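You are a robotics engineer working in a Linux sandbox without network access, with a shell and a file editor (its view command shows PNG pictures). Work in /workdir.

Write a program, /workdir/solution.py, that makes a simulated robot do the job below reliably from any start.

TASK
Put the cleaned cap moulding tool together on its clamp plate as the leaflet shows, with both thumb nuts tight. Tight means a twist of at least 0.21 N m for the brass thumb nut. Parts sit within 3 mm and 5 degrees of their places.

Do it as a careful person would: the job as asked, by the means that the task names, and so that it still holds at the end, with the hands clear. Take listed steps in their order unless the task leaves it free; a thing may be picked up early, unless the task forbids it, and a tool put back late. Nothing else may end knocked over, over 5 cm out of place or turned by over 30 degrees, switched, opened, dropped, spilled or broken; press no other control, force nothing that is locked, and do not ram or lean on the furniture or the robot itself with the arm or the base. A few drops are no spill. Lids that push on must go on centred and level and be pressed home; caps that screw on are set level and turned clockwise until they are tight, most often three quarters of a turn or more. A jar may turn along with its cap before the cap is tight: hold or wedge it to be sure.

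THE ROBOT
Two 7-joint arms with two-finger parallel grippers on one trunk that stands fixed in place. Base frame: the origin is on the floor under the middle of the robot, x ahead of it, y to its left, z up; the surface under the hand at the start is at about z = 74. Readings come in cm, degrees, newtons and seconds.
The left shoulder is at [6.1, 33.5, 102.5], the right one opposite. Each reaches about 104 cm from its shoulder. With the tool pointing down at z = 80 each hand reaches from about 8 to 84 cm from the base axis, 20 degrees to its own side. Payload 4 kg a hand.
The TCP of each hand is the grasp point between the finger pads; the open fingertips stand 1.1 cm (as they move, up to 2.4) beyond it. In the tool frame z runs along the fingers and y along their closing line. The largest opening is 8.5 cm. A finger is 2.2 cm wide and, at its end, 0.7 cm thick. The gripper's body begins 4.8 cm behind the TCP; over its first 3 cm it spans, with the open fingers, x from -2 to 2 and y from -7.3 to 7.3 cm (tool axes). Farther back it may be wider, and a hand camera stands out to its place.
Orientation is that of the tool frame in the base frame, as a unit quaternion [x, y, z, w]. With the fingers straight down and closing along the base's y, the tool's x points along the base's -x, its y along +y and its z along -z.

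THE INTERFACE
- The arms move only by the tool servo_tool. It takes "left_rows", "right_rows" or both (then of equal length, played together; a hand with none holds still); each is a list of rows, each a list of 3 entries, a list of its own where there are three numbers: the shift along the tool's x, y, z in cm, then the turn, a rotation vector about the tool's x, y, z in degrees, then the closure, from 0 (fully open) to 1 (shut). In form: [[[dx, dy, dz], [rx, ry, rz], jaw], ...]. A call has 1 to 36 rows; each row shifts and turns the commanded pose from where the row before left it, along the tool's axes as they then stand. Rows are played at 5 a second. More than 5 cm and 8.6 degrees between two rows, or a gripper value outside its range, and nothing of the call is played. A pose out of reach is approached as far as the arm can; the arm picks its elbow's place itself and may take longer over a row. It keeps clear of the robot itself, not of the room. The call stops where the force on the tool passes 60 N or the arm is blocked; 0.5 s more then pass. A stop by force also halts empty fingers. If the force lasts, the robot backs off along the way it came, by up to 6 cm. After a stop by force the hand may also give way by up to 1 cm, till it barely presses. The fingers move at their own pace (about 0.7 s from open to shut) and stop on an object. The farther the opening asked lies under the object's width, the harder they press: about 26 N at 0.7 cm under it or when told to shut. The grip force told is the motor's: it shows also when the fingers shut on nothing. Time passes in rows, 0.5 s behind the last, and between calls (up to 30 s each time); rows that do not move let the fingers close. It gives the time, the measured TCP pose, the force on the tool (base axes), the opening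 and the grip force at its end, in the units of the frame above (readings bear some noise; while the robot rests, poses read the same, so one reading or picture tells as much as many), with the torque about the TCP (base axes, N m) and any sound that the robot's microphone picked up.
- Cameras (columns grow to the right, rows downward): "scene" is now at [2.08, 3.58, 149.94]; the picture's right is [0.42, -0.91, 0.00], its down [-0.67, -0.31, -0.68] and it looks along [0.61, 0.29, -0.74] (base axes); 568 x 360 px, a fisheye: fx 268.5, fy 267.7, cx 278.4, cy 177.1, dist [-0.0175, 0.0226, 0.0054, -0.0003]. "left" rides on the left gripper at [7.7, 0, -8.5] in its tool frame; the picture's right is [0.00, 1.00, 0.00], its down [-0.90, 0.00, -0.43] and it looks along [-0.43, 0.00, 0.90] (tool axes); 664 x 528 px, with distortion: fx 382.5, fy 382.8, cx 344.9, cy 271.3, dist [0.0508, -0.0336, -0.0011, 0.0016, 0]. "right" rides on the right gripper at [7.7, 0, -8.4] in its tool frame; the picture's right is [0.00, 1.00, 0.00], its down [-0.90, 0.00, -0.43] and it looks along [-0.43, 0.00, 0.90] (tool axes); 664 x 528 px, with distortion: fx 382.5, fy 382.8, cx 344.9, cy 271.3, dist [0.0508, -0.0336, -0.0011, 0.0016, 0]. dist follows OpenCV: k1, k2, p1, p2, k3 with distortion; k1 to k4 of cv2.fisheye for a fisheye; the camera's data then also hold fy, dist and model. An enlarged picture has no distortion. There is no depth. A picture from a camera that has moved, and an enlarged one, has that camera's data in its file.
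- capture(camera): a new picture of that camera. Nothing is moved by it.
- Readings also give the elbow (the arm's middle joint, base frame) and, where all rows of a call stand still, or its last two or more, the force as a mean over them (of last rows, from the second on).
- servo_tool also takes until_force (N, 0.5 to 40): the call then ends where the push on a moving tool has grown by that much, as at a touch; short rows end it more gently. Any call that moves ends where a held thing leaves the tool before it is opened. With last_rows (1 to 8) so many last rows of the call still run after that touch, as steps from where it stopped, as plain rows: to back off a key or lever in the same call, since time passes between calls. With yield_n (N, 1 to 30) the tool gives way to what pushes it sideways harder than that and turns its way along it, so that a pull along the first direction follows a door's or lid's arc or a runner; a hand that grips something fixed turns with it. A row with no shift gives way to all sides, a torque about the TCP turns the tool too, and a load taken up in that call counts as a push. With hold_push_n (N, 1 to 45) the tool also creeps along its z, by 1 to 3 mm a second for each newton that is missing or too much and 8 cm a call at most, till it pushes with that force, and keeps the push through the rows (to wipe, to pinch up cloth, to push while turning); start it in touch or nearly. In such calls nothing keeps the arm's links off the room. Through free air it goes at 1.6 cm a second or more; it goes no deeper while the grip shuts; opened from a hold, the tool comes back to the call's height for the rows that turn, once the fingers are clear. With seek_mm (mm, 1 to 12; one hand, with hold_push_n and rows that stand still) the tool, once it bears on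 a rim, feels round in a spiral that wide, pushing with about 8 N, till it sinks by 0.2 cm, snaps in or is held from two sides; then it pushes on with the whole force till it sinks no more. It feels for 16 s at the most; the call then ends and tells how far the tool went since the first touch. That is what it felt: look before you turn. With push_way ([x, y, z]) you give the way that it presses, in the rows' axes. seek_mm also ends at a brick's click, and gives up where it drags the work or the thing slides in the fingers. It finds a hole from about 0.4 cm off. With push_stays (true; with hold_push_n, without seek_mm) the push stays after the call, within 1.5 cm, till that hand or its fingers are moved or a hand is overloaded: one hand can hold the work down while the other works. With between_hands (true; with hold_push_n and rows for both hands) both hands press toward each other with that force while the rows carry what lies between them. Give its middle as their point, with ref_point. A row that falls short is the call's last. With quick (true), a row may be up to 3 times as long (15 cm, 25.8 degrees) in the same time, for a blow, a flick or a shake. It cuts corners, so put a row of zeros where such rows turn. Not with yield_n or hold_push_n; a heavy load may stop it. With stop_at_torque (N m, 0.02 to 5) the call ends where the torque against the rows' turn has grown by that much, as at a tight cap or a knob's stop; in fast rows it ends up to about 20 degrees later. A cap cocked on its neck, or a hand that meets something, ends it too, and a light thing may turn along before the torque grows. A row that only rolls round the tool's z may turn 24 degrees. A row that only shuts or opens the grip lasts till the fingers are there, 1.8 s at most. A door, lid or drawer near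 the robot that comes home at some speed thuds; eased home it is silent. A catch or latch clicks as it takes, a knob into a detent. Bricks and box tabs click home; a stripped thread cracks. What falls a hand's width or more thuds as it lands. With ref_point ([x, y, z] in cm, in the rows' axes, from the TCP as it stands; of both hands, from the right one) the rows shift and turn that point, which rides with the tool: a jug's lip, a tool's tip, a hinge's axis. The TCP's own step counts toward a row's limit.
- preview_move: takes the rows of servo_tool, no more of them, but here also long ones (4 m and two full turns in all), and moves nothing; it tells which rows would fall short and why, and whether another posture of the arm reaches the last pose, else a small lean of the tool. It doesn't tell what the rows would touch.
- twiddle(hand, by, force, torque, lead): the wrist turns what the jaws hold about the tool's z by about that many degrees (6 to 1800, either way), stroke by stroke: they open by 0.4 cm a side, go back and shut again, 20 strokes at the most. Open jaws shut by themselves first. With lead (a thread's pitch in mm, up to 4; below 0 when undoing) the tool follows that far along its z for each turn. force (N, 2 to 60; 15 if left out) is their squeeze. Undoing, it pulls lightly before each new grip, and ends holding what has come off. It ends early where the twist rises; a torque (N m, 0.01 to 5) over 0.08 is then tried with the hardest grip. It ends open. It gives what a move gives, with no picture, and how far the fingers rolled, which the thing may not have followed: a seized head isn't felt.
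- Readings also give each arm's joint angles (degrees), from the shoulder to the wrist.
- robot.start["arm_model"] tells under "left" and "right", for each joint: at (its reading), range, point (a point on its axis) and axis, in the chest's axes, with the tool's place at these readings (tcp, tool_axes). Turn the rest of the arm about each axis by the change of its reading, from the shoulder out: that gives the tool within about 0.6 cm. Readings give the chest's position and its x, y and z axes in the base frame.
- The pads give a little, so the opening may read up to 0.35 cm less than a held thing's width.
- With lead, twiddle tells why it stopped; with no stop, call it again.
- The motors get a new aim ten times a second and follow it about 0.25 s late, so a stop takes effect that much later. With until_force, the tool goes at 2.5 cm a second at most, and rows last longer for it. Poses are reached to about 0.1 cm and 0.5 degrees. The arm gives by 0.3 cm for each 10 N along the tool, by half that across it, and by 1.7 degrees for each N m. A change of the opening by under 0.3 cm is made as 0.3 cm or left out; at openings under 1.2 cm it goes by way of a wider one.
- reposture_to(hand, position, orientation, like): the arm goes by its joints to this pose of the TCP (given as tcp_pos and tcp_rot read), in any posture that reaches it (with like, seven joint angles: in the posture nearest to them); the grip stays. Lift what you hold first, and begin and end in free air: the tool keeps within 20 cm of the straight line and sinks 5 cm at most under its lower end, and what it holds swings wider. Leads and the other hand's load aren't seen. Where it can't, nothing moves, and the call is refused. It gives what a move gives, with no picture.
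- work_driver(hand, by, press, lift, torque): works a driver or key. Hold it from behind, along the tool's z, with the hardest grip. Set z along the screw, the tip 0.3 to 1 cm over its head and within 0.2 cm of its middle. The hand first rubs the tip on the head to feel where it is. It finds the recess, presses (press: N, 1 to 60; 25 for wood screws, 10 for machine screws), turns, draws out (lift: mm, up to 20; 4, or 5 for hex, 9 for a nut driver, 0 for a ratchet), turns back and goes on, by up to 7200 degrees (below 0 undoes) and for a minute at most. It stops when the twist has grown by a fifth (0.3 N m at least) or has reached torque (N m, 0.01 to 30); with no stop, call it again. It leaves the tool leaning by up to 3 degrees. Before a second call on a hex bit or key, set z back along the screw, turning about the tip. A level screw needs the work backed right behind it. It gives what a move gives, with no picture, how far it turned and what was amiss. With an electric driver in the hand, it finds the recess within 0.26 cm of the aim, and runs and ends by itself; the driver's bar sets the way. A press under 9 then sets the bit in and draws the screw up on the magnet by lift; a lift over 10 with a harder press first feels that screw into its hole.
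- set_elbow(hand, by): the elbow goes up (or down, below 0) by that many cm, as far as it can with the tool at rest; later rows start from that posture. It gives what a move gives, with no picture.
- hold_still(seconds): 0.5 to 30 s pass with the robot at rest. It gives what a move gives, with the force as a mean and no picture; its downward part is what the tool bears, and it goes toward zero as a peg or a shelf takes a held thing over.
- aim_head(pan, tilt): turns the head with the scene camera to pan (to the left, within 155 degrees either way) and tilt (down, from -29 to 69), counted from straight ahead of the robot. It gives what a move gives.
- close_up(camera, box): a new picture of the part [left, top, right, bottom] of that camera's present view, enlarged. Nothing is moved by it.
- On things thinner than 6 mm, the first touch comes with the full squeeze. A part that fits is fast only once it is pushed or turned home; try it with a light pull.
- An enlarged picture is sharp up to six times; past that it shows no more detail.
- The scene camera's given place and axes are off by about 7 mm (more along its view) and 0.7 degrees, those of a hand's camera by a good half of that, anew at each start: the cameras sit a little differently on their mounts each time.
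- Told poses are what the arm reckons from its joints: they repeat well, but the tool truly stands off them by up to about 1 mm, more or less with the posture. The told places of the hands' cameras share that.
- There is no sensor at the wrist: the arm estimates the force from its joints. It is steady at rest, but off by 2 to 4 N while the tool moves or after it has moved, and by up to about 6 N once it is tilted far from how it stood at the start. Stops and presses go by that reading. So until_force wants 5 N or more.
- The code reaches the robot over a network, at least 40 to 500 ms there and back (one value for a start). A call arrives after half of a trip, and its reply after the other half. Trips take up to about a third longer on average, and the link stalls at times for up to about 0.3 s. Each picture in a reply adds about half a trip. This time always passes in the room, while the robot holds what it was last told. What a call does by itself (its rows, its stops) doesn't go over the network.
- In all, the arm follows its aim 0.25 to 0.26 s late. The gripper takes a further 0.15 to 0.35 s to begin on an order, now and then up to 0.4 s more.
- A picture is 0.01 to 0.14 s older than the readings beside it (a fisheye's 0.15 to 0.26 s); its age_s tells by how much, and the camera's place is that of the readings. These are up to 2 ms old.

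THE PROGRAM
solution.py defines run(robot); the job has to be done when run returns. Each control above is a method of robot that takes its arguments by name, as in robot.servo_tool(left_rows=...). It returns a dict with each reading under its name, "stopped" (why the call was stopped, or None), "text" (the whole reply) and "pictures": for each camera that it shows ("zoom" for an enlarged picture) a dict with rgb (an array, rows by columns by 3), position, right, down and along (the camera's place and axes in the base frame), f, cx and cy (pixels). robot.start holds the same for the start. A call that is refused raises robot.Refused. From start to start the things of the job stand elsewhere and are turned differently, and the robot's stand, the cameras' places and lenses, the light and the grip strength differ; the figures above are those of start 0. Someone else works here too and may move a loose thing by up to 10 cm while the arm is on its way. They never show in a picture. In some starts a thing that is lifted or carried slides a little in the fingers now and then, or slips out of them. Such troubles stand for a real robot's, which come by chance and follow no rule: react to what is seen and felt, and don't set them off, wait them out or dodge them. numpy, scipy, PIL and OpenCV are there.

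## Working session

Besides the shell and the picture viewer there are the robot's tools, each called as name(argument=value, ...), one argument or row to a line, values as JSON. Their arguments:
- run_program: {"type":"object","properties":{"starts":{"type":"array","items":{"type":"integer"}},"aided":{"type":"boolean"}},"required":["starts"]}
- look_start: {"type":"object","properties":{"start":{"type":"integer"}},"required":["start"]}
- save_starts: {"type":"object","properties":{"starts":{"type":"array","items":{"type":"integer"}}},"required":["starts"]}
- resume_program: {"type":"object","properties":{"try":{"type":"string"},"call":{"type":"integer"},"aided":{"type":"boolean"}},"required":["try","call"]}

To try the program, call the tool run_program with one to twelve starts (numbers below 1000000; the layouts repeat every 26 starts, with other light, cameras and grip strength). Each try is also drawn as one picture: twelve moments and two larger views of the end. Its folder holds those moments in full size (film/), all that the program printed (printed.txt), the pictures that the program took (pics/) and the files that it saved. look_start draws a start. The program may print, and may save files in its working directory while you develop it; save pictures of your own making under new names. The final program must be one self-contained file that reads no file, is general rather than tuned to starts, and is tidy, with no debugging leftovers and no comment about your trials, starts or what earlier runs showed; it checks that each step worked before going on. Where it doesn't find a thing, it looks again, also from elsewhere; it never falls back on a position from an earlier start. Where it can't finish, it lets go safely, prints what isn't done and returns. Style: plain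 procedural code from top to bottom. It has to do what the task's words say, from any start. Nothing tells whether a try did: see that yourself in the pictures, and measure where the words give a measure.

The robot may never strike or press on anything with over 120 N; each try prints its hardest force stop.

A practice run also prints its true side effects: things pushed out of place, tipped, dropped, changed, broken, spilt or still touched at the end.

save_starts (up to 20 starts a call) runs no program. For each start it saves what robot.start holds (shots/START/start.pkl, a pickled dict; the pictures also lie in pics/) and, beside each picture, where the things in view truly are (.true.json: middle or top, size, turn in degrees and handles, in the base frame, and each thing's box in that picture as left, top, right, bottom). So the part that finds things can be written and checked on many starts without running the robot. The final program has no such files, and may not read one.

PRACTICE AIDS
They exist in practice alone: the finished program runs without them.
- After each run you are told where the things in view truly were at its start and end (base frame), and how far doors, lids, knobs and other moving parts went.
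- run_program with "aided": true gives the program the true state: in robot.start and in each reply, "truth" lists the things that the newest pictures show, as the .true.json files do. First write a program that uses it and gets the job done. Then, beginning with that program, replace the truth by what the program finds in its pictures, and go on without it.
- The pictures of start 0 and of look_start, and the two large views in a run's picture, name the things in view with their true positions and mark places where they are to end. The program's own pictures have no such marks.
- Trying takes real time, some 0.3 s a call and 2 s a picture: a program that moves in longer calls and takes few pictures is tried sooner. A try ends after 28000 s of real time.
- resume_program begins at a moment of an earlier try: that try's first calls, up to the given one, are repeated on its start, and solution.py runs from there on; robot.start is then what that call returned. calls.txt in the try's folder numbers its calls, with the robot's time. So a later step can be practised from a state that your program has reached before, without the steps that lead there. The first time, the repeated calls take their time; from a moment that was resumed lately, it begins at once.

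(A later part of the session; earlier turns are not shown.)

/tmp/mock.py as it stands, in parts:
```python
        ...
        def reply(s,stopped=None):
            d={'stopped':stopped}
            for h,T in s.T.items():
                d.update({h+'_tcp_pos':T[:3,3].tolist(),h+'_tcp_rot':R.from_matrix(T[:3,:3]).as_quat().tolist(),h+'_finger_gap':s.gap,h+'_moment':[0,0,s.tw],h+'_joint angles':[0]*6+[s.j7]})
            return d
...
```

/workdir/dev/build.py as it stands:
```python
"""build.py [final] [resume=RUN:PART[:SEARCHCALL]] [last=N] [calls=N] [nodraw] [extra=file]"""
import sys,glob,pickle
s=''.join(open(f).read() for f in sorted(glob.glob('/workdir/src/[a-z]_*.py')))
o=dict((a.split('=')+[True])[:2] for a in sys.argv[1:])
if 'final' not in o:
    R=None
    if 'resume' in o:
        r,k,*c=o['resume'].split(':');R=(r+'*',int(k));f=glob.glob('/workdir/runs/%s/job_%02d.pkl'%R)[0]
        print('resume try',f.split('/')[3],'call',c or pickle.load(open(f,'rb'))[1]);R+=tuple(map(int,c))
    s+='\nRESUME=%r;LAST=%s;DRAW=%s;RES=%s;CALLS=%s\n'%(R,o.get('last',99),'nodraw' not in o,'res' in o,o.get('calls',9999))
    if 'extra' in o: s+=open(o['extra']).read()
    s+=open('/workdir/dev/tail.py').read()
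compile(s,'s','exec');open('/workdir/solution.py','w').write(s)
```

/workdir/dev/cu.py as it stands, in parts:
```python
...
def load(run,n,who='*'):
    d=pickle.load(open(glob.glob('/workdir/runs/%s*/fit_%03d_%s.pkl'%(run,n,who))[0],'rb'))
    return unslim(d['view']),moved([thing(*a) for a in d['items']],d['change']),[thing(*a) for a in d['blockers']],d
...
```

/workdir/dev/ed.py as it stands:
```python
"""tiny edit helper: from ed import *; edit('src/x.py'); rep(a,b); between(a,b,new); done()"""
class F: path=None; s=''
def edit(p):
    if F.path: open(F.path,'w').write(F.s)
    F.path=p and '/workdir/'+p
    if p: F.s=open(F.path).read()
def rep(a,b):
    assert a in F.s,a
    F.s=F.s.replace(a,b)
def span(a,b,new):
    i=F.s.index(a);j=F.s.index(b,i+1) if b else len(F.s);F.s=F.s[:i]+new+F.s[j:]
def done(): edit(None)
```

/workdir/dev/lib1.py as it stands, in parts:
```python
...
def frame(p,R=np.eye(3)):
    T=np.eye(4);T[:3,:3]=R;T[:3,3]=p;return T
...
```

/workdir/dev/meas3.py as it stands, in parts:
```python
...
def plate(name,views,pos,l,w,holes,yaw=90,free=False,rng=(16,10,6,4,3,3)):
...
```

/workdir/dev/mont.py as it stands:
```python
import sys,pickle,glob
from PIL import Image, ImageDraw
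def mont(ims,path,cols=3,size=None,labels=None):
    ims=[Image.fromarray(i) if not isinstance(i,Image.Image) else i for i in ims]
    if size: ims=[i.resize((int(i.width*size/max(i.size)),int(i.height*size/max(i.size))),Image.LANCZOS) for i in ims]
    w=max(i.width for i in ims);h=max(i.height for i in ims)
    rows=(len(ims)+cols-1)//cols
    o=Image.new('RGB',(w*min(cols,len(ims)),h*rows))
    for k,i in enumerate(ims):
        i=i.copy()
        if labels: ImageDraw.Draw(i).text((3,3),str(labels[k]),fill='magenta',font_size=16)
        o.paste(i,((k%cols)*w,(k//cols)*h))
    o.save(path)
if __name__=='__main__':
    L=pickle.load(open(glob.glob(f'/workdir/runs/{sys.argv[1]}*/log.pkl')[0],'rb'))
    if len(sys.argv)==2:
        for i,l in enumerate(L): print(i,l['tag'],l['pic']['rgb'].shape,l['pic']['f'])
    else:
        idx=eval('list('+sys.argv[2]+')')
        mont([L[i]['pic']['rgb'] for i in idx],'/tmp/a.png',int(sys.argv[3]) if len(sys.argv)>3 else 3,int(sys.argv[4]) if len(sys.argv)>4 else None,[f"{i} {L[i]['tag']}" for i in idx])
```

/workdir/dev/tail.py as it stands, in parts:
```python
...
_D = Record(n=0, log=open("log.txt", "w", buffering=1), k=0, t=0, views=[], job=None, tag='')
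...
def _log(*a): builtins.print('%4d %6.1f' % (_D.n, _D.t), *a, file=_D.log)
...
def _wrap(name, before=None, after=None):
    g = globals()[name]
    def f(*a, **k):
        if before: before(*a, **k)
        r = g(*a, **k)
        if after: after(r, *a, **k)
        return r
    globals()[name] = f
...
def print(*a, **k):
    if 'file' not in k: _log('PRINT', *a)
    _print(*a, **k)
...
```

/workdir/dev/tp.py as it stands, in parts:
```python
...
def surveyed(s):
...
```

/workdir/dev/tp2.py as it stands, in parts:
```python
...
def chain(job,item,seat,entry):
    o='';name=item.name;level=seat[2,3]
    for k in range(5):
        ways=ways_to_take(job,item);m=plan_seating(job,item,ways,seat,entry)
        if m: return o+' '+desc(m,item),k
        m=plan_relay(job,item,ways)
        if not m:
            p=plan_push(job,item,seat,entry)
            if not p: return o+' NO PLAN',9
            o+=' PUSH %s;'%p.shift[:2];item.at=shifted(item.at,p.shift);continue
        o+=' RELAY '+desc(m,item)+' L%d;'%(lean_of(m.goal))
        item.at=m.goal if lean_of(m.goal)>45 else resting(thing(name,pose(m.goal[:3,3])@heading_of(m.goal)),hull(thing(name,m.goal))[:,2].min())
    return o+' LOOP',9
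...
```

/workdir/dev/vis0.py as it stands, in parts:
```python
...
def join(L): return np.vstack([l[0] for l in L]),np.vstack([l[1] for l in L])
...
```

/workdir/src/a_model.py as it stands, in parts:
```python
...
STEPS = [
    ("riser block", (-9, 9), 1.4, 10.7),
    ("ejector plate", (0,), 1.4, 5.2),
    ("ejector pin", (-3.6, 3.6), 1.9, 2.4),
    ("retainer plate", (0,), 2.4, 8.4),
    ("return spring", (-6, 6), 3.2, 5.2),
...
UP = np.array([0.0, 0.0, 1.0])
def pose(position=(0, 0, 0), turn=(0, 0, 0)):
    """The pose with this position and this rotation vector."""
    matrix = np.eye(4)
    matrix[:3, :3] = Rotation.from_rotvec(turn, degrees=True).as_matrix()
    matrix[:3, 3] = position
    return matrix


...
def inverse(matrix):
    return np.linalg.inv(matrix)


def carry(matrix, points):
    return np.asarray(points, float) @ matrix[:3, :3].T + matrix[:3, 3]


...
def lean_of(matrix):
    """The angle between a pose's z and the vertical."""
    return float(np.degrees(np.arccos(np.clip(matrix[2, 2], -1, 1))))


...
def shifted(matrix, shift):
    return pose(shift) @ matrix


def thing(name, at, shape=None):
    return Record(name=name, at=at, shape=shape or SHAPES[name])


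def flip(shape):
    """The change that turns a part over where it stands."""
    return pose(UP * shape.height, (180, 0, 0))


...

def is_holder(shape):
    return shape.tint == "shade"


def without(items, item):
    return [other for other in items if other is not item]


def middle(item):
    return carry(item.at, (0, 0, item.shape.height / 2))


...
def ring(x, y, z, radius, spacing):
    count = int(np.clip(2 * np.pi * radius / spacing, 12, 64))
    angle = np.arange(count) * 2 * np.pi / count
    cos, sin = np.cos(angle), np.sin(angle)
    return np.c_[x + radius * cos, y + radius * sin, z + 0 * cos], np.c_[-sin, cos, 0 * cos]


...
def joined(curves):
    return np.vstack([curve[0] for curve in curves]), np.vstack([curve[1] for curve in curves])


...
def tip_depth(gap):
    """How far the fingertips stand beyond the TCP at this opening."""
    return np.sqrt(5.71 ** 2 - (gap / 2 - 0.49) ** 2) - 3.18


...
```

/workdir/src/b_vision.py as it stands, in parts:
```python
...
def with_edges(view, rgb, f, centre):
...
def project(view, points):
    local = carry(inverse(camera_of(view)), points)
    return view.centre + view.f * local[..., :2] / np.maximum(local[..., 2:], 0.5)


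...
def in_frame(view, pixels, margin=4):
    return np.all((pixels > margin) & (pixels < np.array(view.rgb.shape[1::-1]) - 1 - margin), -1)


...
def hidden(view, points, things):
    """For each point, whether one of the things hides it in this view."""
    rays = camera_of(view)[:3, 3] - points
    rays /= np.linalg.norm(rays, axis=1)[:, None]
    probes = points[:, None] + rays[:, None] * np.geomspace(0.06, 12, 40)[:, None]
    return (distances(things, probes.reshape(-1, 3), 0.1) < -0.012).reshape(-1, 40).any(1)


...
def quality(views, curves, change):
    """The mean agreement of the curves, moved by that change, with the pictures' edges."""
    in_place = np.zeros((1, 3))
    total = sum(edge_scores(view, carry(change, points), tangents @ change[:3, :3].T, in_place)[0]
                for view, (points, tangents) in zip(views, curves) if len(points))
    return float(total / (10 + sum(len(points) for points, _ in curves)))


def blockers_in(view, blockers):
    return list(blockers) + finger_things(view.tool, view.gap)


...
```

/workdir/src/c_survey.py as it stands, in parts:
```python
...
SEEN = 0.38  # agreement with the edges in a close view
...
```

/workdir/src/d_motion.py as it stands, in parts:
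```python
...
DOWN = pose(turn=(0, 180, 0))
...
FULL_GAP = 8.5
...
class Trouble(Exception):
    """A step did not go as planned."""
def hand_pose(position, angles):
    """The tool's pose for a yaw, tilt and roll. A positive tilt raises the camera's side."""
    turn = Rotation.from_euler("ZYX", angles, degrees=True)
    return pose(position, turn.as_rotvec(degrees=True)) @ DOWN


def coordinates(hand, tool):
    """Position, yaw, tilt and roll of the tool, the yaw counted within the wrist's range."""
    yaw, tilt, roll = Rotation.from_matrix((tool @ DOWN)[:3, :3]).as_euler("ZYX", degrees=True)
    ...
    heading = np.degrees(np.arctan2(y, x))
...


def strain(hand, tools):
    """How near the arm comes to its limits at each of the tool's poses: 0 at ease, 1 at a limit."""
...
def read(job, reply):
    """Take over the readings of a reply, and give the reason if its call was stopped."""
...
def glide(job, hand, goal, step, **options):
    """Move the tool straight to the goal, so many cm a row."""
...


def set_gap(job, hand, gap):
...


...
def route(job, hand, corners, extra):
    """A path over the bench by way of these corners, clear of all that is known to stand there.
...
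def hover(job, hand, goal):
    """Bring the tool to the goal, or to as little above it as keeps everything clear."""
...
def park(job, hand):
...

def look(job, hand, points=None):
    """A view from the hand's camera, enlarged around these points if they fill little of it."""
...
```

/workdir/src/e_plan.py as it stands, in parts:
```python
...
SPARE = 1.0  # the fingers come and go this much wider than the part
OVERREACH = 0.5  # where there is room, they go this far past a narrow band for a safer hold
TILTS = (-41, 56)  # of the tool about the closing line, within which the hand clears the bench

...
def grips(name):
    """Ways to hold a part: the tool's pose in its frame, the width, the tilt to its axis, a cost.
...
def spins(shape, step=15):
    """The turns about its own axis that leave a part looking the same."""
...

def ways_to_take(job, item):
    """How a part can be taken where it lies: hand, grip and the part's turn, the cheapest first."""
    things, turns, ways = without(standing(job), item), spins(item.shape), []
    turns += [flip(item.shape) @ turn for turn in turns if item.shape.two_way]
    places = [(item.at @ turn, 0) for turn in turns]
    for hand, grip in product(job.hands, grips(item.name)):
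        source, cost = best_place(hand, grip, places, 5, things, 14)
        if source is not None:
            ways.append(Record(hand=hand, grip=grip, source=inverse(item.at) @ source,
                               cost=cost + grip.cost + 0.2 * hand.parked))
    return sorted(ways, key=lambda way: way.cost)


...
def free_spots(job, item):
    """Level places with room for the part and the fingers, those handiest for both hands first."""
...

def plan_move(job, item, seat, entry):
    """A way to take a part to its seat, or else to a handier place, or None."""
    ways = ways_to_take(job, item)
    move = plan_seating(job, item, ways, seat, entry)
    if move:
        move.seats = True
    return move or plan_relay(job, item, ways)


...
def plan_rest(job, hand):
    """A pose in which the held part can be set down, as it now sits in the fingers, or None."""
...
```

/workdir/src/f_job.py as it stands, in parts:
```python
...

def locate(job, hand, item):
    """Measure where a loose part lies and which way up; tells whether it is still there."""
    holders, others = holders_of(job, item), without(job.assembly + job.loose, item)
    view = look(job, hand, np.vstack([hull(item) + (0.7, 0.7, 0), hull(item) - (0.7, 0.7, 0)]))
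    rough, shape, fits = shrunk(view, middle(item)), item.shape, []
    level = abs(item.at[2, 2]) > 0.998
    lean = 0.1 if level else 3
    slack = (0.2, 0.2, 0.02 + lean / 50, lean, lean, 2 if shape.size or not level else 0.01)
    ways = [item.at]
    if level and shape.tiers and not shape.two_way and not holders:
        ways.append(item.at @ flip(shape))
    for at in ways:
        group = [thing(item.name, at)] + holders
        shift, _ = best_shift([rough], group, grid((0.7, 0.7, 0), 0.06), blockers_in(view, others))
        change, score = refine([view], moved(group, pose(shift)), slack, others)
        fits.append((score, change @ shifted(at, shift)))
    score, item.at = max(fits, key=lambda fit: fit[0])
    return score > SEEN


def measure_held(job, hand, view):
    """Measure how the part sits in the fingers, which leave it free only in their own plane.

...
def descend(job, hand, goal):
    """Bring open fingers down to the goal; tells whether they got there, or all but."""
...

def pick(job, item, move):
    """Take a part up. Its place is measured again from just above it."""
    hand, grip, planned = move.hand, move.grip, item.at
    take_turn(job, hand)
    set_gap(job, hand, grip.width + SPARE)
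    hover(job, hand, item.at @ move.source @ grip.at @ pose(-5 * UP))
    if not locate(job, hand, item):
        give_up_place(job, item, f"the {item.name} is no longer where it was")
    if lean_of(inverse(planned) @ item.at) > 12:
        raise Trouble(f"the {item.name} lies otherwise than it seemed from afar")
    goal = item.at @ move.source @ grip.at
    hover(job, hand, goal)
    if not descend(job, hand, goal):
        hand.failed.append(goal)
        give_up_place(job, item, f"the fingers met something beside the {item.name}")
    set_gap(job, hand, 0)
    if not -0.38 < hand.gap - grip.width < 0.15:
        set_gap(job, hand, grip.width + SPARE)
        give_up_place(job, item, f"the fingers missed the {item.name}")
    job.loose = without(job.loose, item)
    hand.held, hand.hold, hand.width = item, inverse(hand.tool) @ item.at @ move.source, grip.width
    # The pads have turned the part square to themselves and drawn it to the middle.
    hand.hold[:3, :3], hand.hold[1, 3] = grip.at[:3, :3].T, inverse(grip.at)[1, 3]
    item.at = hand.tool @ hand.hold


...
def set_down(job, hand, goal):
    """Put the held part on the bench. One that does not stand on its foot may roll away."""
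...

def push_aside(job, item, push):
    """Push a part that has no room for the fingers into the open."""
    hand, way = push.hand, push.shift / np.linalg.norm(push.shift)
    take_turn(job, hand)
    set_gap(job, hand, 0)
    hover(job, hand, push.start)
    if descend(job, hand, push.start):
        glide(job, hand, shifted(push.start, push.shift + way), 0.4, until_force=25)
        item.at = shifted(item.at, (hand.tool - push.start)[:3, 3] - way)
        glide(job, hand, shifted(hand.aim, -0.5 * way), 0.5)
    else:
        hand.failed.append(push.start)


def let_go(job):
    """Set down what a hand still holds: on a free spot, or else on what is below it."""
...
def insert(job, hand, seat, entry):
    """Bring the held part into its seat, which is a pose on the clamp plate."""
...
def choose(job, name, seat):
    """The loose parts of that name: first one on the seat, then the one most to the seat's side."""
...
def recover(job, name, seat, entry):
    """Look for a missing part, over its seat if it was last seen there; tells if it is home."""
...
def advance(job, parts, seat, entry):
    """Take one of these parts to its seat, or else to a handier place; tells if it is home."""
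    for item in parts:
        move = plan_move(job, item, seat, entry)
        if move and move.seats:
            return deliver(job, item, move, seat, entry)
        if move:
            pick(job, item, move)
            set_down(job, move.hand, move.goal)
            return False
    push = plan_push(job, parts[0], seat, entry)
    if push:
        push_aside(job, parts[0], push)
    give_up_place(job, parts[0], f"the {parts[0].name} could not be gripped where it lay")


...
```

View /tmp/a.png

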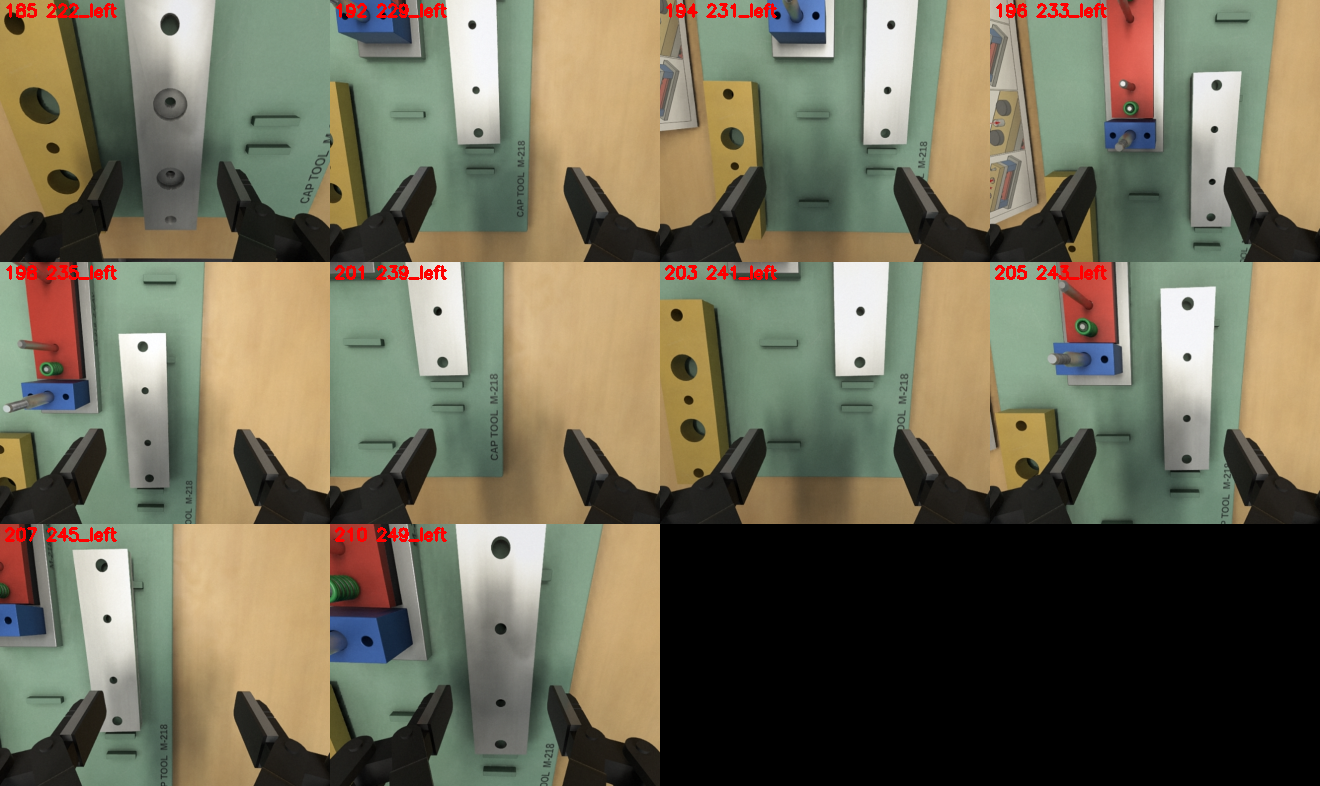

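```bash
cd /workdir; cat dev/cu.py; ls runs | tr '\n' ' '; cat > /tmp/pock.py <<'E'
import sys,glob,pickle,json
sys.path.insert(0,'/workdir/dev')
exec(compile(''.join(open(f).read() for f in sorted(glob.glob('/workdir/src/[a-z]_*.py'))),'sol','exec'))
def view_of(d):
    v=d['view'];hand=Record(name=v['hand'],mount=v['mount'],white=v['white'])
    rgb=cv2.imdecode(v['png'],1) if 'png' in v else v['rgb']
    return with_edges(Record(hand=hand,tool=v['tool'],gap=v['gap'],told=v['told']),rgb,v['f'],v['centre'])
def rimq(view,item):
    out=[]
    for x,y,r,foot,top in item.shape.holes:
        if foot>0:
            P,T=ring(x,y,top,r,0.1);P=carry(item.at,P);T=T@item.at[:3,:3].T
            keep=in_frame(view,project(view,P))&~hidden(view,P,blockers_in(view,[]))
            out.append((P[keep],T[keep]))
    return quality([view]*2,out,np.eye(4)),[len(o[0]) for o in out]
if __name__=='__main__':
  for f in sorted(glob.glob('/workdir/runs/*/fit_*_locate.pkl')):
    try: d=pickle.load(open(f,'rb'))
    except Exception as e: continue
    n,at=d['items'][0]
    if n in('core plate','ejector plate'):
        try: view=view_of(d)
        except Exception as e: print('skip',f,e);continue
        item=thing(n,d['change']@at);q,c=rimq(view,item)
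        fake=thing(n,item.at@pose((3.4,0,0)))
        print(f.split('/')[3],f[-18:-11],n,'rim %.2f'%q,c,'elsewhere %.2f'%rimq(view,fake)[0])
E
OMP_NUM_THREADS=1 python /tmp/pock.py | sort -k3,3 | head -70
```

```text
"""close-up harness: load fit pkl -> view, items"""
import sys,glob,pickle,time
sys.path.insert(0,'/workdir/dev')
exec(compile(''.join(open(f).read() for f in sorted(glob.glob('/workdir/src/[a-z]_*.py'))),'sol','exec'))
from mont import mont
np.set_printoptions(suppress=True,precision=2,linewidth=170)
def unslim(v):
    h=Record(name=v['hand'],mount=v['mount'],white=v['white'])
    return with_edges(Record(hand=h,tool=v['tool'],gap=v['gap'],told=v['told']),cv2.imdecode(v['png'],1),v['f'],v['centre'])
def load(run,n,who='*'):
    d=pickle.load(open(glob.glob('/workdir/runs/%s*/fit_%03d_%s.pkl'%(run,n,who))[0],'rb'))
    return unslim(d['view']),moved([thing(*a) for a in d['items']],d['change']),[thing(*a) for a in d['blockers']],d
def draw(v,items,blockers=(),s=1,gain=1):
    im=cv2.resize(np.uint8(np.clip(v.rgb*float(gain),0,255)),None,fx=s,fy=s,interpolation=cv2.INTER_CUBIC)
    for it in items:
        P,_=seen_edges(v,[it],[b for b in list(items)+list(blockers) if b is not it]+finger_things(v.tool,v.gap))
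        for u in (project(v,P) if len(P) else []): cv2.circle(im,tuple(np.round(((u+.5)*s-.5)*16).astype(int).tolist()),14,(255,0,255),-1,cv2.LINE_AA,4)
    return im
def scan(views,items,rs,zs):
    """agreement of circles (r,z) in the part frame"""
    S=np.zeros((len(zs),len(rs)))
    for v,it in zip(views,items):
        for i,z in enumerate(zs):
            for j,r in enumerate(rs):
                P,T=ring(0,0,z,r,.05);S[i,j]+=edge_scores(v,carry(it.at,P),T@it.at[:3,:3].T,np.zeros((1,3)))[0]/len(P)/len(views)
    return S
002_start1 003_start0 004_start0 005_start0 006_start0 006_start1 006_start12 006_start4 006_start5 006_start6 007_start0 008_start1 008_start12 008_start15 008_start2 008_start3 008_start4 008_start5 008_start6 009_start0 010_start0 011_start0 012_start0 013_start2 013_start4 014_start1 014_start2 014_start3 014_start4 015_start26 015_start28 015_start30 015_start31 016_start27 016_start29 016_start7 016_start8 017_start29 018_start10 018_start11 018_start13 018_start9 019_start10 020_start10 021_start10 022_start13 023_start14 023_start16 023_start17 023_start18 024_start14 024_start16 024_start17 024_start18 025_start19 025_start53 025_start55 025_start58 010_start0 fit_185 core plate rim 0.84 [64, 64] elsewhere 0.01
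014_start1 fit_162 core plate rim 0.78 [64, 64] elsewhere 0.01
014_start2 fit_179 core plate rim 0.77 [64, 64] elsewhere 0.02
014_start3 fit_173 core plate rim 0.86 [64, 64] elsewhere 0.01
014_start4 fit_181 core plate rim 0.84 [64, 64] elsewhere 0.03
016_start27 fit_162 core plate rim 0.87 [64, 64] elsewhere 0.03
016_start29 fit_159 core plate rim 0.85 [64, 64] elsewhere 0.02
016_start7 fit_163 core plate rim 0.83 [64, 64] elsewhere 0.01
016_start8 fit_159 core plate rim 0.84 [64, 64] elsewhere 0.03
018_start11 fit_161 core plate rim 0.87 [64, 64] elsewhere 0.03
018_start9 fit_317 core plate rim 0.81 [64, 64] elsewhere 0.02
018_start9 fit_343 core plate rim 0.82 [64, 64] elsewhere 0.01
023_start14 fit_186 core plate rim 0.74 [64, 64] elsewhere 0.01
023_start16 fit_160 core plate rim 0.83 [64, 64] elsewhere 0.02
023_start17 fit_162 core plate rim 0.84 [64, 64] elsewhere 0.02
023_start18 fit_184 core plate rim 0.74 [64, 64] elsewhere 0.02
009_start0 fit_075 ejector plate rim 0.86 [52, 52] elsewhere -0.06
010_start0 fit_075 ejector plate rim 0.85 [52, 52] elsewhere -0.05
014_start1 fit_071 ejector plate rim 0.86 [52, 52] elsewhere -0.04
014_start2 fit_069 ejector plate rim 0.82 [52, 52] elsewhere -0.06
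014_start3 fit_069 ejector plate rim 0.82 [52, 52] elsewhere -0.08
014_start4 fit_071 ejector plate rim 0.79 [52, 52] elsewhere -0.05
016_start27 fit_071 ejector plate rim 0.84 [52, 52] elsewhere -0.06
016_start29 fit_071 ejector plate rim 0.81 [52, 52] elsewhere -0.07
016_start7 fit_071 ejector plate rim 0.83 [52, 52] elsewhere -0.06
016_start8 fit_071 ejector plate rim 0.80 [52, 52] elsewhere -0.08
018_start10 fit_071 ejector plate rim 0.83 [52, 52] elsewhere -0.07
018_start11 fit_067 ejector plate rim 0.79 [52, 52] elsewhere -0.05
018_start13 fit_089 ejector plate rim 0.75 [52, 52] elsewhere -0.06
018_start9 fit_071 ejector plate rim 0.79 [52, 52] elsewhere -0.06
023_start14 fit_071 ejector plate rim 0.84 [52, 52] elsewhere -0.07
023_start16 fit_071 ejector plate rim 0.80 [52, 52] elsewhere -0.07
023_start17 fit_071 ejector plate rim 0.82 [52, 52] elsewhere -0.09
023_start18 fit_071 ejector plate rim 0.83 [52, 52] elsewhere -0.05
```

```bash
cd /workdir; grep -h "release core plate\|release ejector plate\|release cavity plate" runs/023*/log.txt | cut -c1-170; grep -h -A3 "PICK core plate" runs/023_start14/log.txt | cut -c1-250; python - <<'E'
import sys;sys.path.insert(0,'dev')
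from ed import *
edit('src/a_model.py')
rep('''def is_holder(shape):''','''def pockets_of(shape):
    return [hole for hole in shape.holes if hole[3] > 0]


def is_face_down(item):
    """Whether this is a plate that lies on its pockets."""
    return bool(pockets_of(item.shape)) and item.at[2, 2] < 0


def is_holder(shape):''')
edit('src/e_plan.py')
rep('''TILTS = (-41, 56)''','''HANDS_APART = 2.8  # along a plate that passes from one hand to the other
TILTS = (-41, 56)''')
rep('''def ways_to_take(job, item):
''','''def ways_to_take(job, item, choice):
''')
rep('product(job.hands, grips(item.name))','product(job.hands, choice)')
rep('''def plan_move(job, item, seat, entry):
    """A way to take a part to its seat, or else to a handier place, or None."""
    ways = ways_to_take(job, item)
''','''def plan_passing(job, item):
    """A way to take a face-down plate so that there is room for the other hand on it, or None."""
    square = [Record(at=shifted(grip.at, (HANDS_APART / 2, 0, 0)), width=grip.width, cost=grip.cost)
              for grip in grips(item.name) if grip.tilt == 180]
    for way in ways_to_take(job, item, square):
        return Record(hand=way.hand, grip=way.grip, source=way.source, goal=None, seats=False)
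    return None


def plan_move(job, item, seat, entry):
    """A way to take a part to its seat, or else to a handier place or stance, or None."""
    if is_face_down(item):
        return plan_passing(job, item)
    ways = ways_to_take(job, item, grips(item.name))
''')
edit('src/f_job.py')
rep('''def locate(job, hand, item):''','''def lacks_pockets(view, plate):
    """Whether the plate's upper face is seen to be plain where its pockets should be."""
    points, tangents = joined([ring(x, y, top, r, 0.1)
                               for x, y, r, _, top in pockets_of(plate.shape)])
    points, tangents = carry(plate.at, points), tangents @ plate.at[:3, :3].T
    seen = in_frame(view, project(view, points)) & ~hidden(view, points, blockers_in(view, []))
    return seen.sum() > 30 and quality([view], [(points[seen], tangents[seen])], np.eye(4)) < 0.2


def locate(job, hand, item):''')
rep('''    score, item.at = max(fits, key=lambda fit: fit[0])
    return score > SEEN
''','''    score, item.at = max(fits, key=lambda fit: fit[0])
    if pockets_of(shape):
        face_up = item.at @ flip(shape) if is_face_down(item) else item.at
        item.at = face_up @ flip(shape) if lacks_pockets(view, thing(item.name, face_up)) else face_up
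    return score > SEEN
''')
rep('''def push_aside(job, item, push):''','''def pass_over(job, giver):
    """Turn the held plate over: the other hand takes it by its far face and sets it down."""
    item, taker = giver.held, without(job.hands, giver)[0]
    hover(job, giver, hand_pose((48, 0, job.table + 24), (180, 0, 90 * giver.side)))
    measure_held(job, giver, look(job, giver))
    grip = min((grip for grip in grips(item.name) if not grip.tilt), key=lambda grip: grip.cost)
    beside = item.at @ pose((inverse(giver.hold)[0, 3] - HANDS_APART, 0, 0))
    goal = min((beside @ turn @ grip.at for turn in spins(item.shape)),
               key=lambda tool: strain(taker, tool)[0])
    taker.parked = False
    set_gap(job, taker, grip.width + 2 * SPARE)
    hover(job, taker, goal @ pose(-5 * UP))
    if descend(job, taker, goal):
        set_gap(job, taker, 0)
    if not has_in_grip(taker, grip):
        set_gap(job, taker, FULL_GAP)
        glide(job, taker, goal @ pose(-8 * UP), 1)
        park(job, taker)
        raise Trouble(f"the {taker.name} hand did not get hold of the {item.name}")
    giver.held = None
    take_hold(taker, item, inverse(taker.tool) @ item.at, grip)
    set_gap(job, giver, FULL_GAP)
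    glide(job, giver, giver.aim @ pose(-8 * UP), 1)
    park(job, giver)
    let_go(job)


def push_aside(job, item, push):''')
rep('''    if not -0.38 < hand.gap - grip.width < 0.15:
''','''    if not has_in_grip(hand, grip):
''')
rep('''    hand.held, hand.hold, hand.width = item, inverse(hand.tool) @ item.at @ move.source, grip.width
    # The pads have turned the part square to themselves and drawn it to the middle.
    hand.hold[:3, :3], hand.hold[1, 3] = grip.at[:3, :3].T, inverse(grip.at)[1, 3]
    item.at = hand.tool @ hand.hold
''','''    hold = inverse(hand.tool) @ item.at @ move.source
    # The pads have turned the part square to themselves and drawn it to the middle.
    hold[:3, :3], hold[1, 3] = grip.at[:3, :3].T, inverse(grip.at)[1, 3]
    take_hold(hand, item, hold, grip)
''')
rep('''def pick(job, item, move):''','''def has_in_grip(hand, grip):
    return -0.38 < hand.gap - grip.width < 0.15


def take_hold(hand, item, hold, grip):
    """Note that the part now rides with the hand, at that pose in the tool frame."""
    hand.held, hand.hold, hand.width, item.at = item, hold, grip.width, hand.tool @ hold


def pick(job, item, move):''')
rep('''            set_down(job, move.hand, move.goal)
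''','''            if move.goal is None:
                pass_over(job, move.hand)
            else:
                set_down(job, move.hand, move.goal)
''')
done()
E
sed -i 's/ways_to_take(job,item)/ways_to_take(job,item,grips(item.name))/g' dev/tp.py dev/tp2.py dev/tp3.py
cat > /tmp/flipoff.py <<'E'
import sys;sys.path.insert(0,'/workdir/dev')
from tp import *
for s in eval(sys.argv[1]):
    job=surveyed(s)
    for name,seats,level,entry in STEPS[:6]:
        for x in seats:
            seat=pose((x,0,level));item=choose(job,name,seat)[0]
            if pockets_of(item.shape):
                item.at=item.at@flip(item.shape);t=time.time()
                m=plan_move(job,item,seat,entry)
                if not m: print(s,name,'no plan');continue
                g=m.hand;k=without(job.hands,g)[0];loose=job.loose;job.loose=without(loose,item)
                g.aim=g.tool=item.at@m.source@m.grip.at;g.gap=m.grip.width;take_hold(g,item,inverse(m.grip.at),m.grip)
                T=hand_pose((48,0,job.table+24),(180,0,90*g.side));p=route(job,g,[coordinates(g,g.aim),coordinates(g,T)],0)
                item.at=T@g.hold
                grip=min((q for q in grips(name) if not q.tilt),key=lambda q:q.cost)
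                beside=item.at@pose((inverse(g.hold)[0,3]-HANDS_APART,0,0))
                goal=min((beside@u@grip.at for u in spins(item.shape)),key=lambda T:strain(k,T)[0])
                k.gap=8;p2=route(job,k,[coordinates(k,hand_pose((45,45*k.side,100),(90*k.side,0,0))),coordinates(k,goal@pose(-5*UP))],0)
                g.held=None;k.aim=k.tool=goal;take_hold(k,item,inverse(goal)@item.at,grip);k.gap=grip.width
                r=plan_rest(job,k)
                p3=route(job,k,[coordinates(k,goal),coordinates(k,r@inverse(k.hold))],0) if r is not None else None
                print(s,name,g.name,'strain %.2f %.2f'%(strain(g,p).max(),strain(k,p2).max()),'ends',p[-1][2,3].round(1),'taker',coordinates(k,goal),'rest',r is not None and (r[:3,3],round(lean_of(r)),strain(k,p3).max().round(2)),len(free_spots(job,item)),'%.0fs'%(time.time()-t))
                k.held=None
            job.loose=without(job.loose,item);item.at=job.assembly[0].at@seat;job.assembly.append(item)
E
OMP_NUM_THREADS=1 python /tmp/flipoff.py "[0,1,2,3,4,5,6,12,15]"
```

```text
  79  180.9   release ejector plate in frame [ 0.03 -0.02  1.82] F [-0.2 -1.  -1.5] gap 5.0
 194  448.4   release core plate in frame [0.   0.02 5.46] F [-0.3 -1.6 -1.1] gap 5.6
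 267  613.9   release cavity plate in frame [ 0.02 -0.01  7.06] F [-1.8 -1.6 -0.2] gap 5.6
  79  161.1   release ejector plate in frame [0.02 0.   1.76] F [-2.3  2.8 -0.5] gap 4.99
 168  345.7   release core plate in frame [ 0.01 -0.01  5.46] F [-1.1 -0.4 -2.5] gap 5.6
 240  500.1   release cavity plate in frame [ 0.   -0.03  7.06] F [-1.7  0.2 -0.3] gap 5.6
  82  190.4   release ejector plate in frame [0.07 0.02 1.82] F [-0.6 -4.3  1.3] gap 5.03
 170  392.6   release core plate in frame [-0.01 -0.01  5.37] F [-1.  -0.8 -1.7] gap 5.59
 243  555.0   release cavity plate in frame [ 0.   -0.06  6.99] F [-0.6 -0.8 -1.2] gap 5.59
  79  165.0   release ejector plate in frame [-0.04  0.04  1.92] F [-0.6  0.  -0.9] gap 4.99
 192  413.3   release core plate in frame [-0.01 -0.02  5.4 ] F [-0.6 -1.4 -1.6] gap 5.6
 266  573.3   release cavity plate in frame [-0.04 -0.02  7.04] F [-5.4 -0.5 -0.4] gap 5.6
 183  419.6 PICK core plate [63.19 28.56 76.74] lean 0 left cost 0.1 k1.6 t0 [90. -0.] -> [64.2  3.1 82.6 90.2  0.   0. ]
 186  425.6   fit locate           core plate     q0.79 d(tool) [-0.03 -0.   -0.03] r [-0.   -0.02  0.01] px/cm 22
 189  432.1   gap 5.6 w 5.6 hold err [0.01 0.   0.07] elbow [ 39.18  36.18 128.1 ] J [-4.5, 52.8, -16.7, 77.2, 17.0, 52.2, 73.5]
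 191  436.1   fit measure_held     core plate     q0.65 d(tool) [ 0.    0.04 -0.02] r [-0.01  0.24  0.01] px/cm 29
0 ejector plate left strain 0.22 0.35 ends 97.9 taker [  45.2   -2.4   97.9 -180.    -0.   -90. ] rest (array([40.2, -1.2, 77.5]), 30, np.float64(0.26)) 74 2s
0 core plate left strain 0.35 0.35 ends 97.9 taker [  45.2   -2.5   97.9 -180.    -0.   -90. ] rest (array([40.2, -0.9, 73.9]), 0, np.float64(0.35)) 47 2s
1 ejector plate left strain 0.22 0.35 ends 97.9 taker [  45.2   -2.4   97.9 -180.    -0.   -90. ] rest (array([40.2, -1.2, 77.5]), 30, np.float64(0.26)) 66 2s
1 core plate left strain 0.35 0.35 ends 97.9 taker [  45.2   -2.5   97.9 -180.    -0.   -90. ] rest (array([40.2, -1. , 73.9]), 0, np.float64(0.36)) 44 1s
2 ejector plate left strain 0.22 0.35 ends 97.8 taker [  45.2   -2.4   97.8 -180.    -0.   -90. ] rest (array([40.2,  0.7, 77.4]), 30, np.float64(0.26)) 65 1s
2 core plate left strain 0.35 0.35 ends 97.8 taker [  45.2   -2.5   97.8 -180.    -0.   -90. ] rest (array([40.2,  1. , 73.8]), 0, np.float64(0.3)) 44 1s
3 ejector plate left strain 0.22 0.35 ends 97.8 taker [  45.2   -2.4   97.8 -180.    -0.   -90. ] rest (array([40.2, -1.2, 77.4]), 30, np.float64(0.26)) 62 1s
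3 core plate left strain 0.36 0.35 ends 97.8 taker [  45.2   -2.5   97.8 -180.    -0.   -90. ] rest (array([40.2, -1. , 73.8]), 0, np.float64(0.36)) 48 1s
4 ejector plate left strain 0.00 0.35 ends 97.9 taker [  45.2   -2.4   97.9 -180.    -0.   -90. ] rest (array([45.2,  0.7, 77.5]), 30, np.float64(0.31)) 28 2s
4 core plate left strain 0.70 0.35 ends 97.9 taker [  45.2   -2.5   97.9 -180.    -0.   -90. ] rest (array([45.2,  1. , 73.9]), 0, np.float64(0.26)) 23 2s
5 ejector plate left strain 0.11 0.35 ends 97.9 taker [  45.2   -2.4   97.9 -180.    -0.   -90. ] rest (array([40.2, -1.2, 77.5]), 30, np.float64(0.26)) 75 2s
5 core plate left strain 0.27 0.35 ends 97.9 taker [  45.2   -2.5   97.9 -180.    -0.   -90. ] rest (array([40.2, -1. , 73.9]), 0, np.float64(0.36)) 48 2s
6 ejector plate left strain 0.22 0.35 ends 97.9 taker [  45.2   -2.4   97.9 -180.    -0.   -90. ] rest (array([40.2, -1.2, 77.5]), 30, np.float64(0.26)) 75 2s
6 core plate left strain 0.35 0.35 ends 97.9 taker [  45.2   -2.5   97.9 -180.    -0.   -90. ] rest (array([40.2, -1. , 73.9]), 0, np.float64(0.35)) 50 2s
12 ejector plate left strain 0.23 0.35 ends 97.9 taker [  45.2   -2.4   97.9 -180.    -0.   -90. ] rest (array([40.2, -0.2, 77.5]), 30, np.float64(0.26)) 73 2s
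12 core plate left strain 0.37 0.35 ends 97.9 taker [  45.2   -2.5   97.9 -180.    -0.   -90. ] rest (array([40.2,  0. , 73.9]), 0, np.float64(0.32)) 47 2s
15 ejector plate left strain 0.22 0.35 ends 97.9 taker [  45.2   -2.4   97.9 -180.    -0.   -90. ] rest (array([40.2, -1.2, 77.5]), 30, np.float64(0.26)) 75 2s
15 core plate left strain 0.35 0.35 ends 97.9 taker [  45.2   -2.5   97.9 -180.    -0.   -90. ] rest (array([40.2, -1. , 73.9]), 0, np.float64(0.35)) 49 2s
```

```bash
cd /workdir; python - <<'E'
import sys;sys.path.insert(0,'dev')
from ed import *
edit('src/f_job.py')
rep('''    grip = min((grip for grip in grips(item.name) if not grip.tilt), key=lambda grip: grip.cost)
''','''    grip = Record(at=shifted(DOWN, UP * (tip_depth(giver.width) + 0.05)), width=giver.width)
''')
rep('''        item.at = face_up @ flip(shape) if lacks_pockets(view, thing(item.name, face_up)) else face_up
''','''        plain = lacks_pockets(view, thing(item.name, face_up))
        item.at = face_up @ flip(shape) if plain else face_up
''')
done()
E
sed -i 's/grip=min((q for q in grips(name) if not q.tilt),key=lambda q:q.cost)/grip=Record(at=shifted(DOWN, UP * (tip_depth(g.width) + 0.05)), width=g.width)/' /tmp/flipoff.py
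OMP_NUM_THREADS=1 python /tmp/flipoff.py "[0,4]"
cat > dev/flipx.py <<'E'

# dev test: turn the plates over on purpose, then let the program sort them out
_fit0 = fit_part; _lacks = lacks_pockets
def _invert(job, name):
    global lacks_pockets
    item = [i for i in job.loose if i.name == name][0]
    item.at = item.at @ flip(item.shape); lacks_pockets = lambda *a: True
    m = plan_passing(job, item); pick(job, item, m); lacks_pockets = _lacks
    _log('INVERT', name); pass_over(job, m.hand)
    job.loose = without(job.loose, item); _log('inverted at', job.last_seen[name])
_set_gap0 = set_gap
def set_gap(job, hand, gap):
    _set_gap0(job, hand, gap)
    if abs(hand.tool[2, 2]) < .3:
        _log('   level hand', hand.name, 'gap', hand.gap, 'at', hand.tool[:3, 3], 'F', _D.reply['left_ft_force'], _D.reply['right_ft_force'], 'M', _D.reply['left_moment'], _D.reply['right_moment'], 'J', _D.reply[hand.name + '_joint angles'])
        if gap == 0: job.robot.capture(camera=hand.name); job.robot.capture(camera='scene')
def fit_part(job, name, seat, entry):
    _invert(job, name); _fit0(job, name, seat, entry)
    name, seat = 'core plate', pose((0, 0, 5.4))
    _invert(job, name); recover(job, name, seat, 10.7)
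    for _ in range(3):
        try:
            advance(job, choose(job, name, seat), seat, 10.7); break
        except Trouble as t: print('trouble', t); let_go(job)
E
python dev/build.py resume=023_start16:3 last=3 calls=170 extra=dev/flipx.py; cat runs/023_start16/printed.txt
```

```text
0 ejector plate left strain 0.22 0.36 ends 97.9 taker [  45.2   -2.9   97.9 -180.    -0.   -90. ] rest (array([40.2, -0.9, 73.9]), 0, np.float64(0.34)) 74 1s
0 core plate left strain 0.35 0.35 ends 97.9 taker [  45.2   -2.6   97.9 -180.    -0.   -90. ] rest (array([40.2, -0.9, 73.9]), 0, np.float64(0.35)) 47 2s
4 ejector plate left strain 0.00 0.36 ends 97.9 taker [  45.2   -2.9   97.9 -180.    -0.   -90. ] rest (array([45.2,  1. , 73.9]), 0, np.float64(0.26)) 28 1s
4 core plate left strain 0.70 0.35 ends 97.9 taker [  45.2   -2.6   97.9 -180.    -0.   -90. ] rest (array([45.2,  1. , 73.9]), 0, np.float64(0.26)) 23 1s
resume try 023_start16 call 68
Trying again: the thumb nut did not come tight.
A thumb nut is down and takes a twist of 0.34 N m.
A thumb nut is down and takes a twist of 0.32 N m.
The tool is assembled and both thumb nuts are tight.
```

resume_program(
  try="023_start16",
  call=68,
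  aided=true,
)

```text
start 16: the program ran to its end; ended at 137 s after 0 calls; force stops 0; side effects: none; picture: runs/026_start16/film.png
truly, at the start (base frame, cm): ejector plate middle [53.7, 28.5, 76.5], turned -90.0 degrees; retainer plate middle [52.2, 3.0, 76.4], turned -90.0 degrees; core plate middle [63.2, 28.5, 76.8], turned -90.0 degrees; cavity plate middle [73.0, 28.5, 77.0], turned -90.0 degrees; riser block middle [50.8, 15.6, 77.2], turned -44.0 degrees; ejector pin middle [74.0, -19.9, 78.4], turned -90.0 degrees; return spring middle [76.3, 11.2, 76.3], turned -24.0 degrees; core insert middle [70.8, -7.0, 76.2], turned 74.0 degrees; stripper ring middle [67.2, -25.3, 75.6], turned -90.0 degrees; cavity insert middle [60.4, -19.9, 76.2], turned -90.0 degrees; riser block middle [54.6, -11.4, 77.2], turned 142.0 degrees; ejector pin middle [74.0, -30.7, 78.4], turned -90.0 degrees; return spring middle [71.4, -24.5, 76.3], turned 37.0 degrees; core insert middle [67.2, -19.9, 76.2], turned -90.0 degrees; stripper ring middle [65.7, -33.3, 75.6], turned 168.0 degrees; cavity insert middle [58.8, -31.6, 76.2], turned 151.0 degrees
truly, at the end (base frame, cm): ejector plate middle [53.7, 28.5, 76.5], turned -90.0 degrees; retainer plate middle [52.2, 3.0, 76.4], turned -90.0 degrees; core plate middle [63.2, 28.5, 76.8], turned -90.0 degrees; cavity plate middle [73.0, 28.5, 77.0], turned -90.0 degrees; riser block middle [64.2, 12.0, 78.6], turned -90.0 degrees; ejector pin middle [74.0, -19.9, 78.4], turned -90.0 degrees; return spring middle [76.3, 11.2, 76.3], turned -24.0 degrees; stripper ring middle [67.2, -25.3, 75.6], turned -90.0 degrees; cavity insert middle [60.4, -19.9, 76.2], turned -90.0 degrees; riser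 block middle [64.2, -6.0, 78.6], turned 90.0 degrees; ejector pin middle [74.0, -30.7, 78.4], turned -90.0 degrees; return spring middle [71.4, -24.5, 76.3], turned 37.0 degrees; core insert middle [67.2, -19.9, 76.2], turned -90.0 degrees; stripper ring middle [65.7, -33.3, 75.6], turned 168.0 degrees; cavity insert middle [58.8, -31.6, 76.2], turned 151.0 degrees; sprue bush middle [58.0, -0.5, 76.8], turned -92.0 degrees
ERR AttributeError("'types.SimpleNamespace' object has no attribute 'cost'")
```

```bash
cd /workdir; tail -20 runs/026_start16/log.txt
```

```text
  File "solution.py", line 2122, in fit_part
    return _fit(job, name, seat, *a)
  File "solution.py", line 2070, in f
    r = g(*a, **k)
  File "solution.py", line 2018, in fit_part
    _invert(job, name); _fit0(job, name, seat, entry)
    ~~~~~~~^^^^^^^^^^^
  File "solution.py", line 2008, in _invert
    m = plan_passing(job, item); pick(job, item, m); lacks_pockets = _lacks
                                 ~~~~^^^^^^^^^^^^^^
  File "solution.py", line 2069, in f
    if before: before(*a, **k)
               ~~~~~~^^^^^^^^^
  File "solution.py", line 2075, in <lambda>
    _wrap('pick', lambda job, item, m: _log('PICK', item.name, middle(item), 'lean %.0f' % lean_of(item.at), m.hand.name, 'cost %.1f k%.1f t%d' % (m.cost, m.grip.contact, m.grip.tilt), _co(m.hand, item.at @ m.source @ m.grip.at)[3:5], '->', _co(m.hand, m.goal @ m.grip.at)),
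                                                                                                                                                   ^^^^^^
AttributeError: 'types.SimpleNamespace' object has no attribute 'cost'

  68    0.0 PRINT ERR AttributeError("'types.SimpleNamespace' object has no attribute 'cost'")
  68    0.0 end cpu 1
```

```bash
cd /workdir; python - <<'E'
s=open('dev/tail.py').read()
s=s.replace("_wrap('pick', lambda job, item, m: _log('PICK', item.name,","_wrap('pick', lambda job, item, m: _log('PICK for passing', item.name, middle(item), m.hand.name) if m.goal is None else _log('PICK', item.name,")
open('dev/tail.py','w').write(s)
E
python dev/build.py resume=023_start16:3 last=3 calls=170 extra=dev/flipx.py
```

```text
resume try 023_start16 call 68
```

resume_program(
  try="023_start16",
  call=68,
  aided=true,
)

```text
start 16: the program ran to its end; ended at 501 s after 144 calls; force stops 0; side effects: none; picture: runs/027_start16/film.png
truly, at the start (base frame, cm): ejector plate middle [53.7, 28.5, 76.5], turned -90.0 degrees; retainer plate middle [52.2, 3.0, 76.4], turned -90.0 degrees; core plate middle [63.2, 28.5, 76.8], turned -90.0 degrees; cavity plate middle [73.0, 28.5, 77.0], turned -90.0 degrees; riser block middle [50.8, 15.6, 77.2], turned -44.0 degrees; ejector pin middle [74.0, -19.9, 78.4], turned -90.0 degrees; return spring middle [76.3, 11.2, 76.3], turned -24.0 degrees; core insert middle [70.8, -7.0, 76.2], turned 74.0 degrees; stripper ring middle [67.2, -25.3, 75.6], turned -90.0 degrees; cavity insert middle [60.4, -19.9, 76.2], turned -90.0 degrees; riser block middle [54.6, -11.4, 77.2], turned 142.0 degrees; ejector pin middle [74.0, -30.7, 78.4], turned -90.0 degrees; return spring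 middle [71.4, -24.5, 76.3], turned 37.0 degrees; core insert middle [67.2, -19.9, 76.2], turned -90.0 degrees; stripper ring middle [65.7, -33.3, 75.6], turned 168.0 degrees; cavity insert middle [58.8, -31.6, 76.2], turned 151.0 degrees
truly, at the end (base frame, cm): ejector plate middle [64.2, 3.0, 77.1], turned -90.0 degrees; retainer plate middle [52.2, 3.0, 76.4], turned -90.0 degrees; core plate middle [40.2, -1.8, 74.8], turned -90.0 degrees; cavity plate middle [73.0, 28.5, 77.0], turned -90.0 degrees; riser block middle [64.2, 12.0, 78.6], turned -90.0 degrees; return spring middle [76.3, 11.2, 76.3], turned -24.0 degrees; cavity insert middle [60.4, -19.9, 76.2], turned -90.0 degrees; riser block middle [64.2, -6.0, 78.6], turned 90.0 degrees; stripper ring middle [65.7, -33.3, 75.6], turned 168.0 degrees; cavity insert middle [58.8, -31.6, 76.2], turned 151.0 degrees; sprue bush middle [58.0, -0.5, 76.8], turned -92.0 degrees; locating ring middle [55.3, -24.9, 75.7], turned 89.0 degrees; brass thumb nut middle [60.8, -26.1, 75.9], turned -86.0 degrees; brass thumb nut middle [48.1, -30.5, 75.9], turned 95.0 degrees; blue t-shirt middle [59.3, -47.1, 78.6], its own corners (two of the hem, then the upper outer ends) [[63.6, -37.3, 74.2], [61.8, -40.5, 74.1], [55.4, -37.4, 77.1], [56.8, -37.5, 74.4]], the middle of its top edge [57.2, -52.9, 81.9], 12% lying open; folded blue t-shirt middle [63.1, -74.9, 76.9], turned -89.0 degrees
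Trying again: the ejector plate lies otherwise than it seemed from afar.
trouble the core plate lies otherwise than it seemed from afar
The tool is assembled and both thumb nuts are tight.
```

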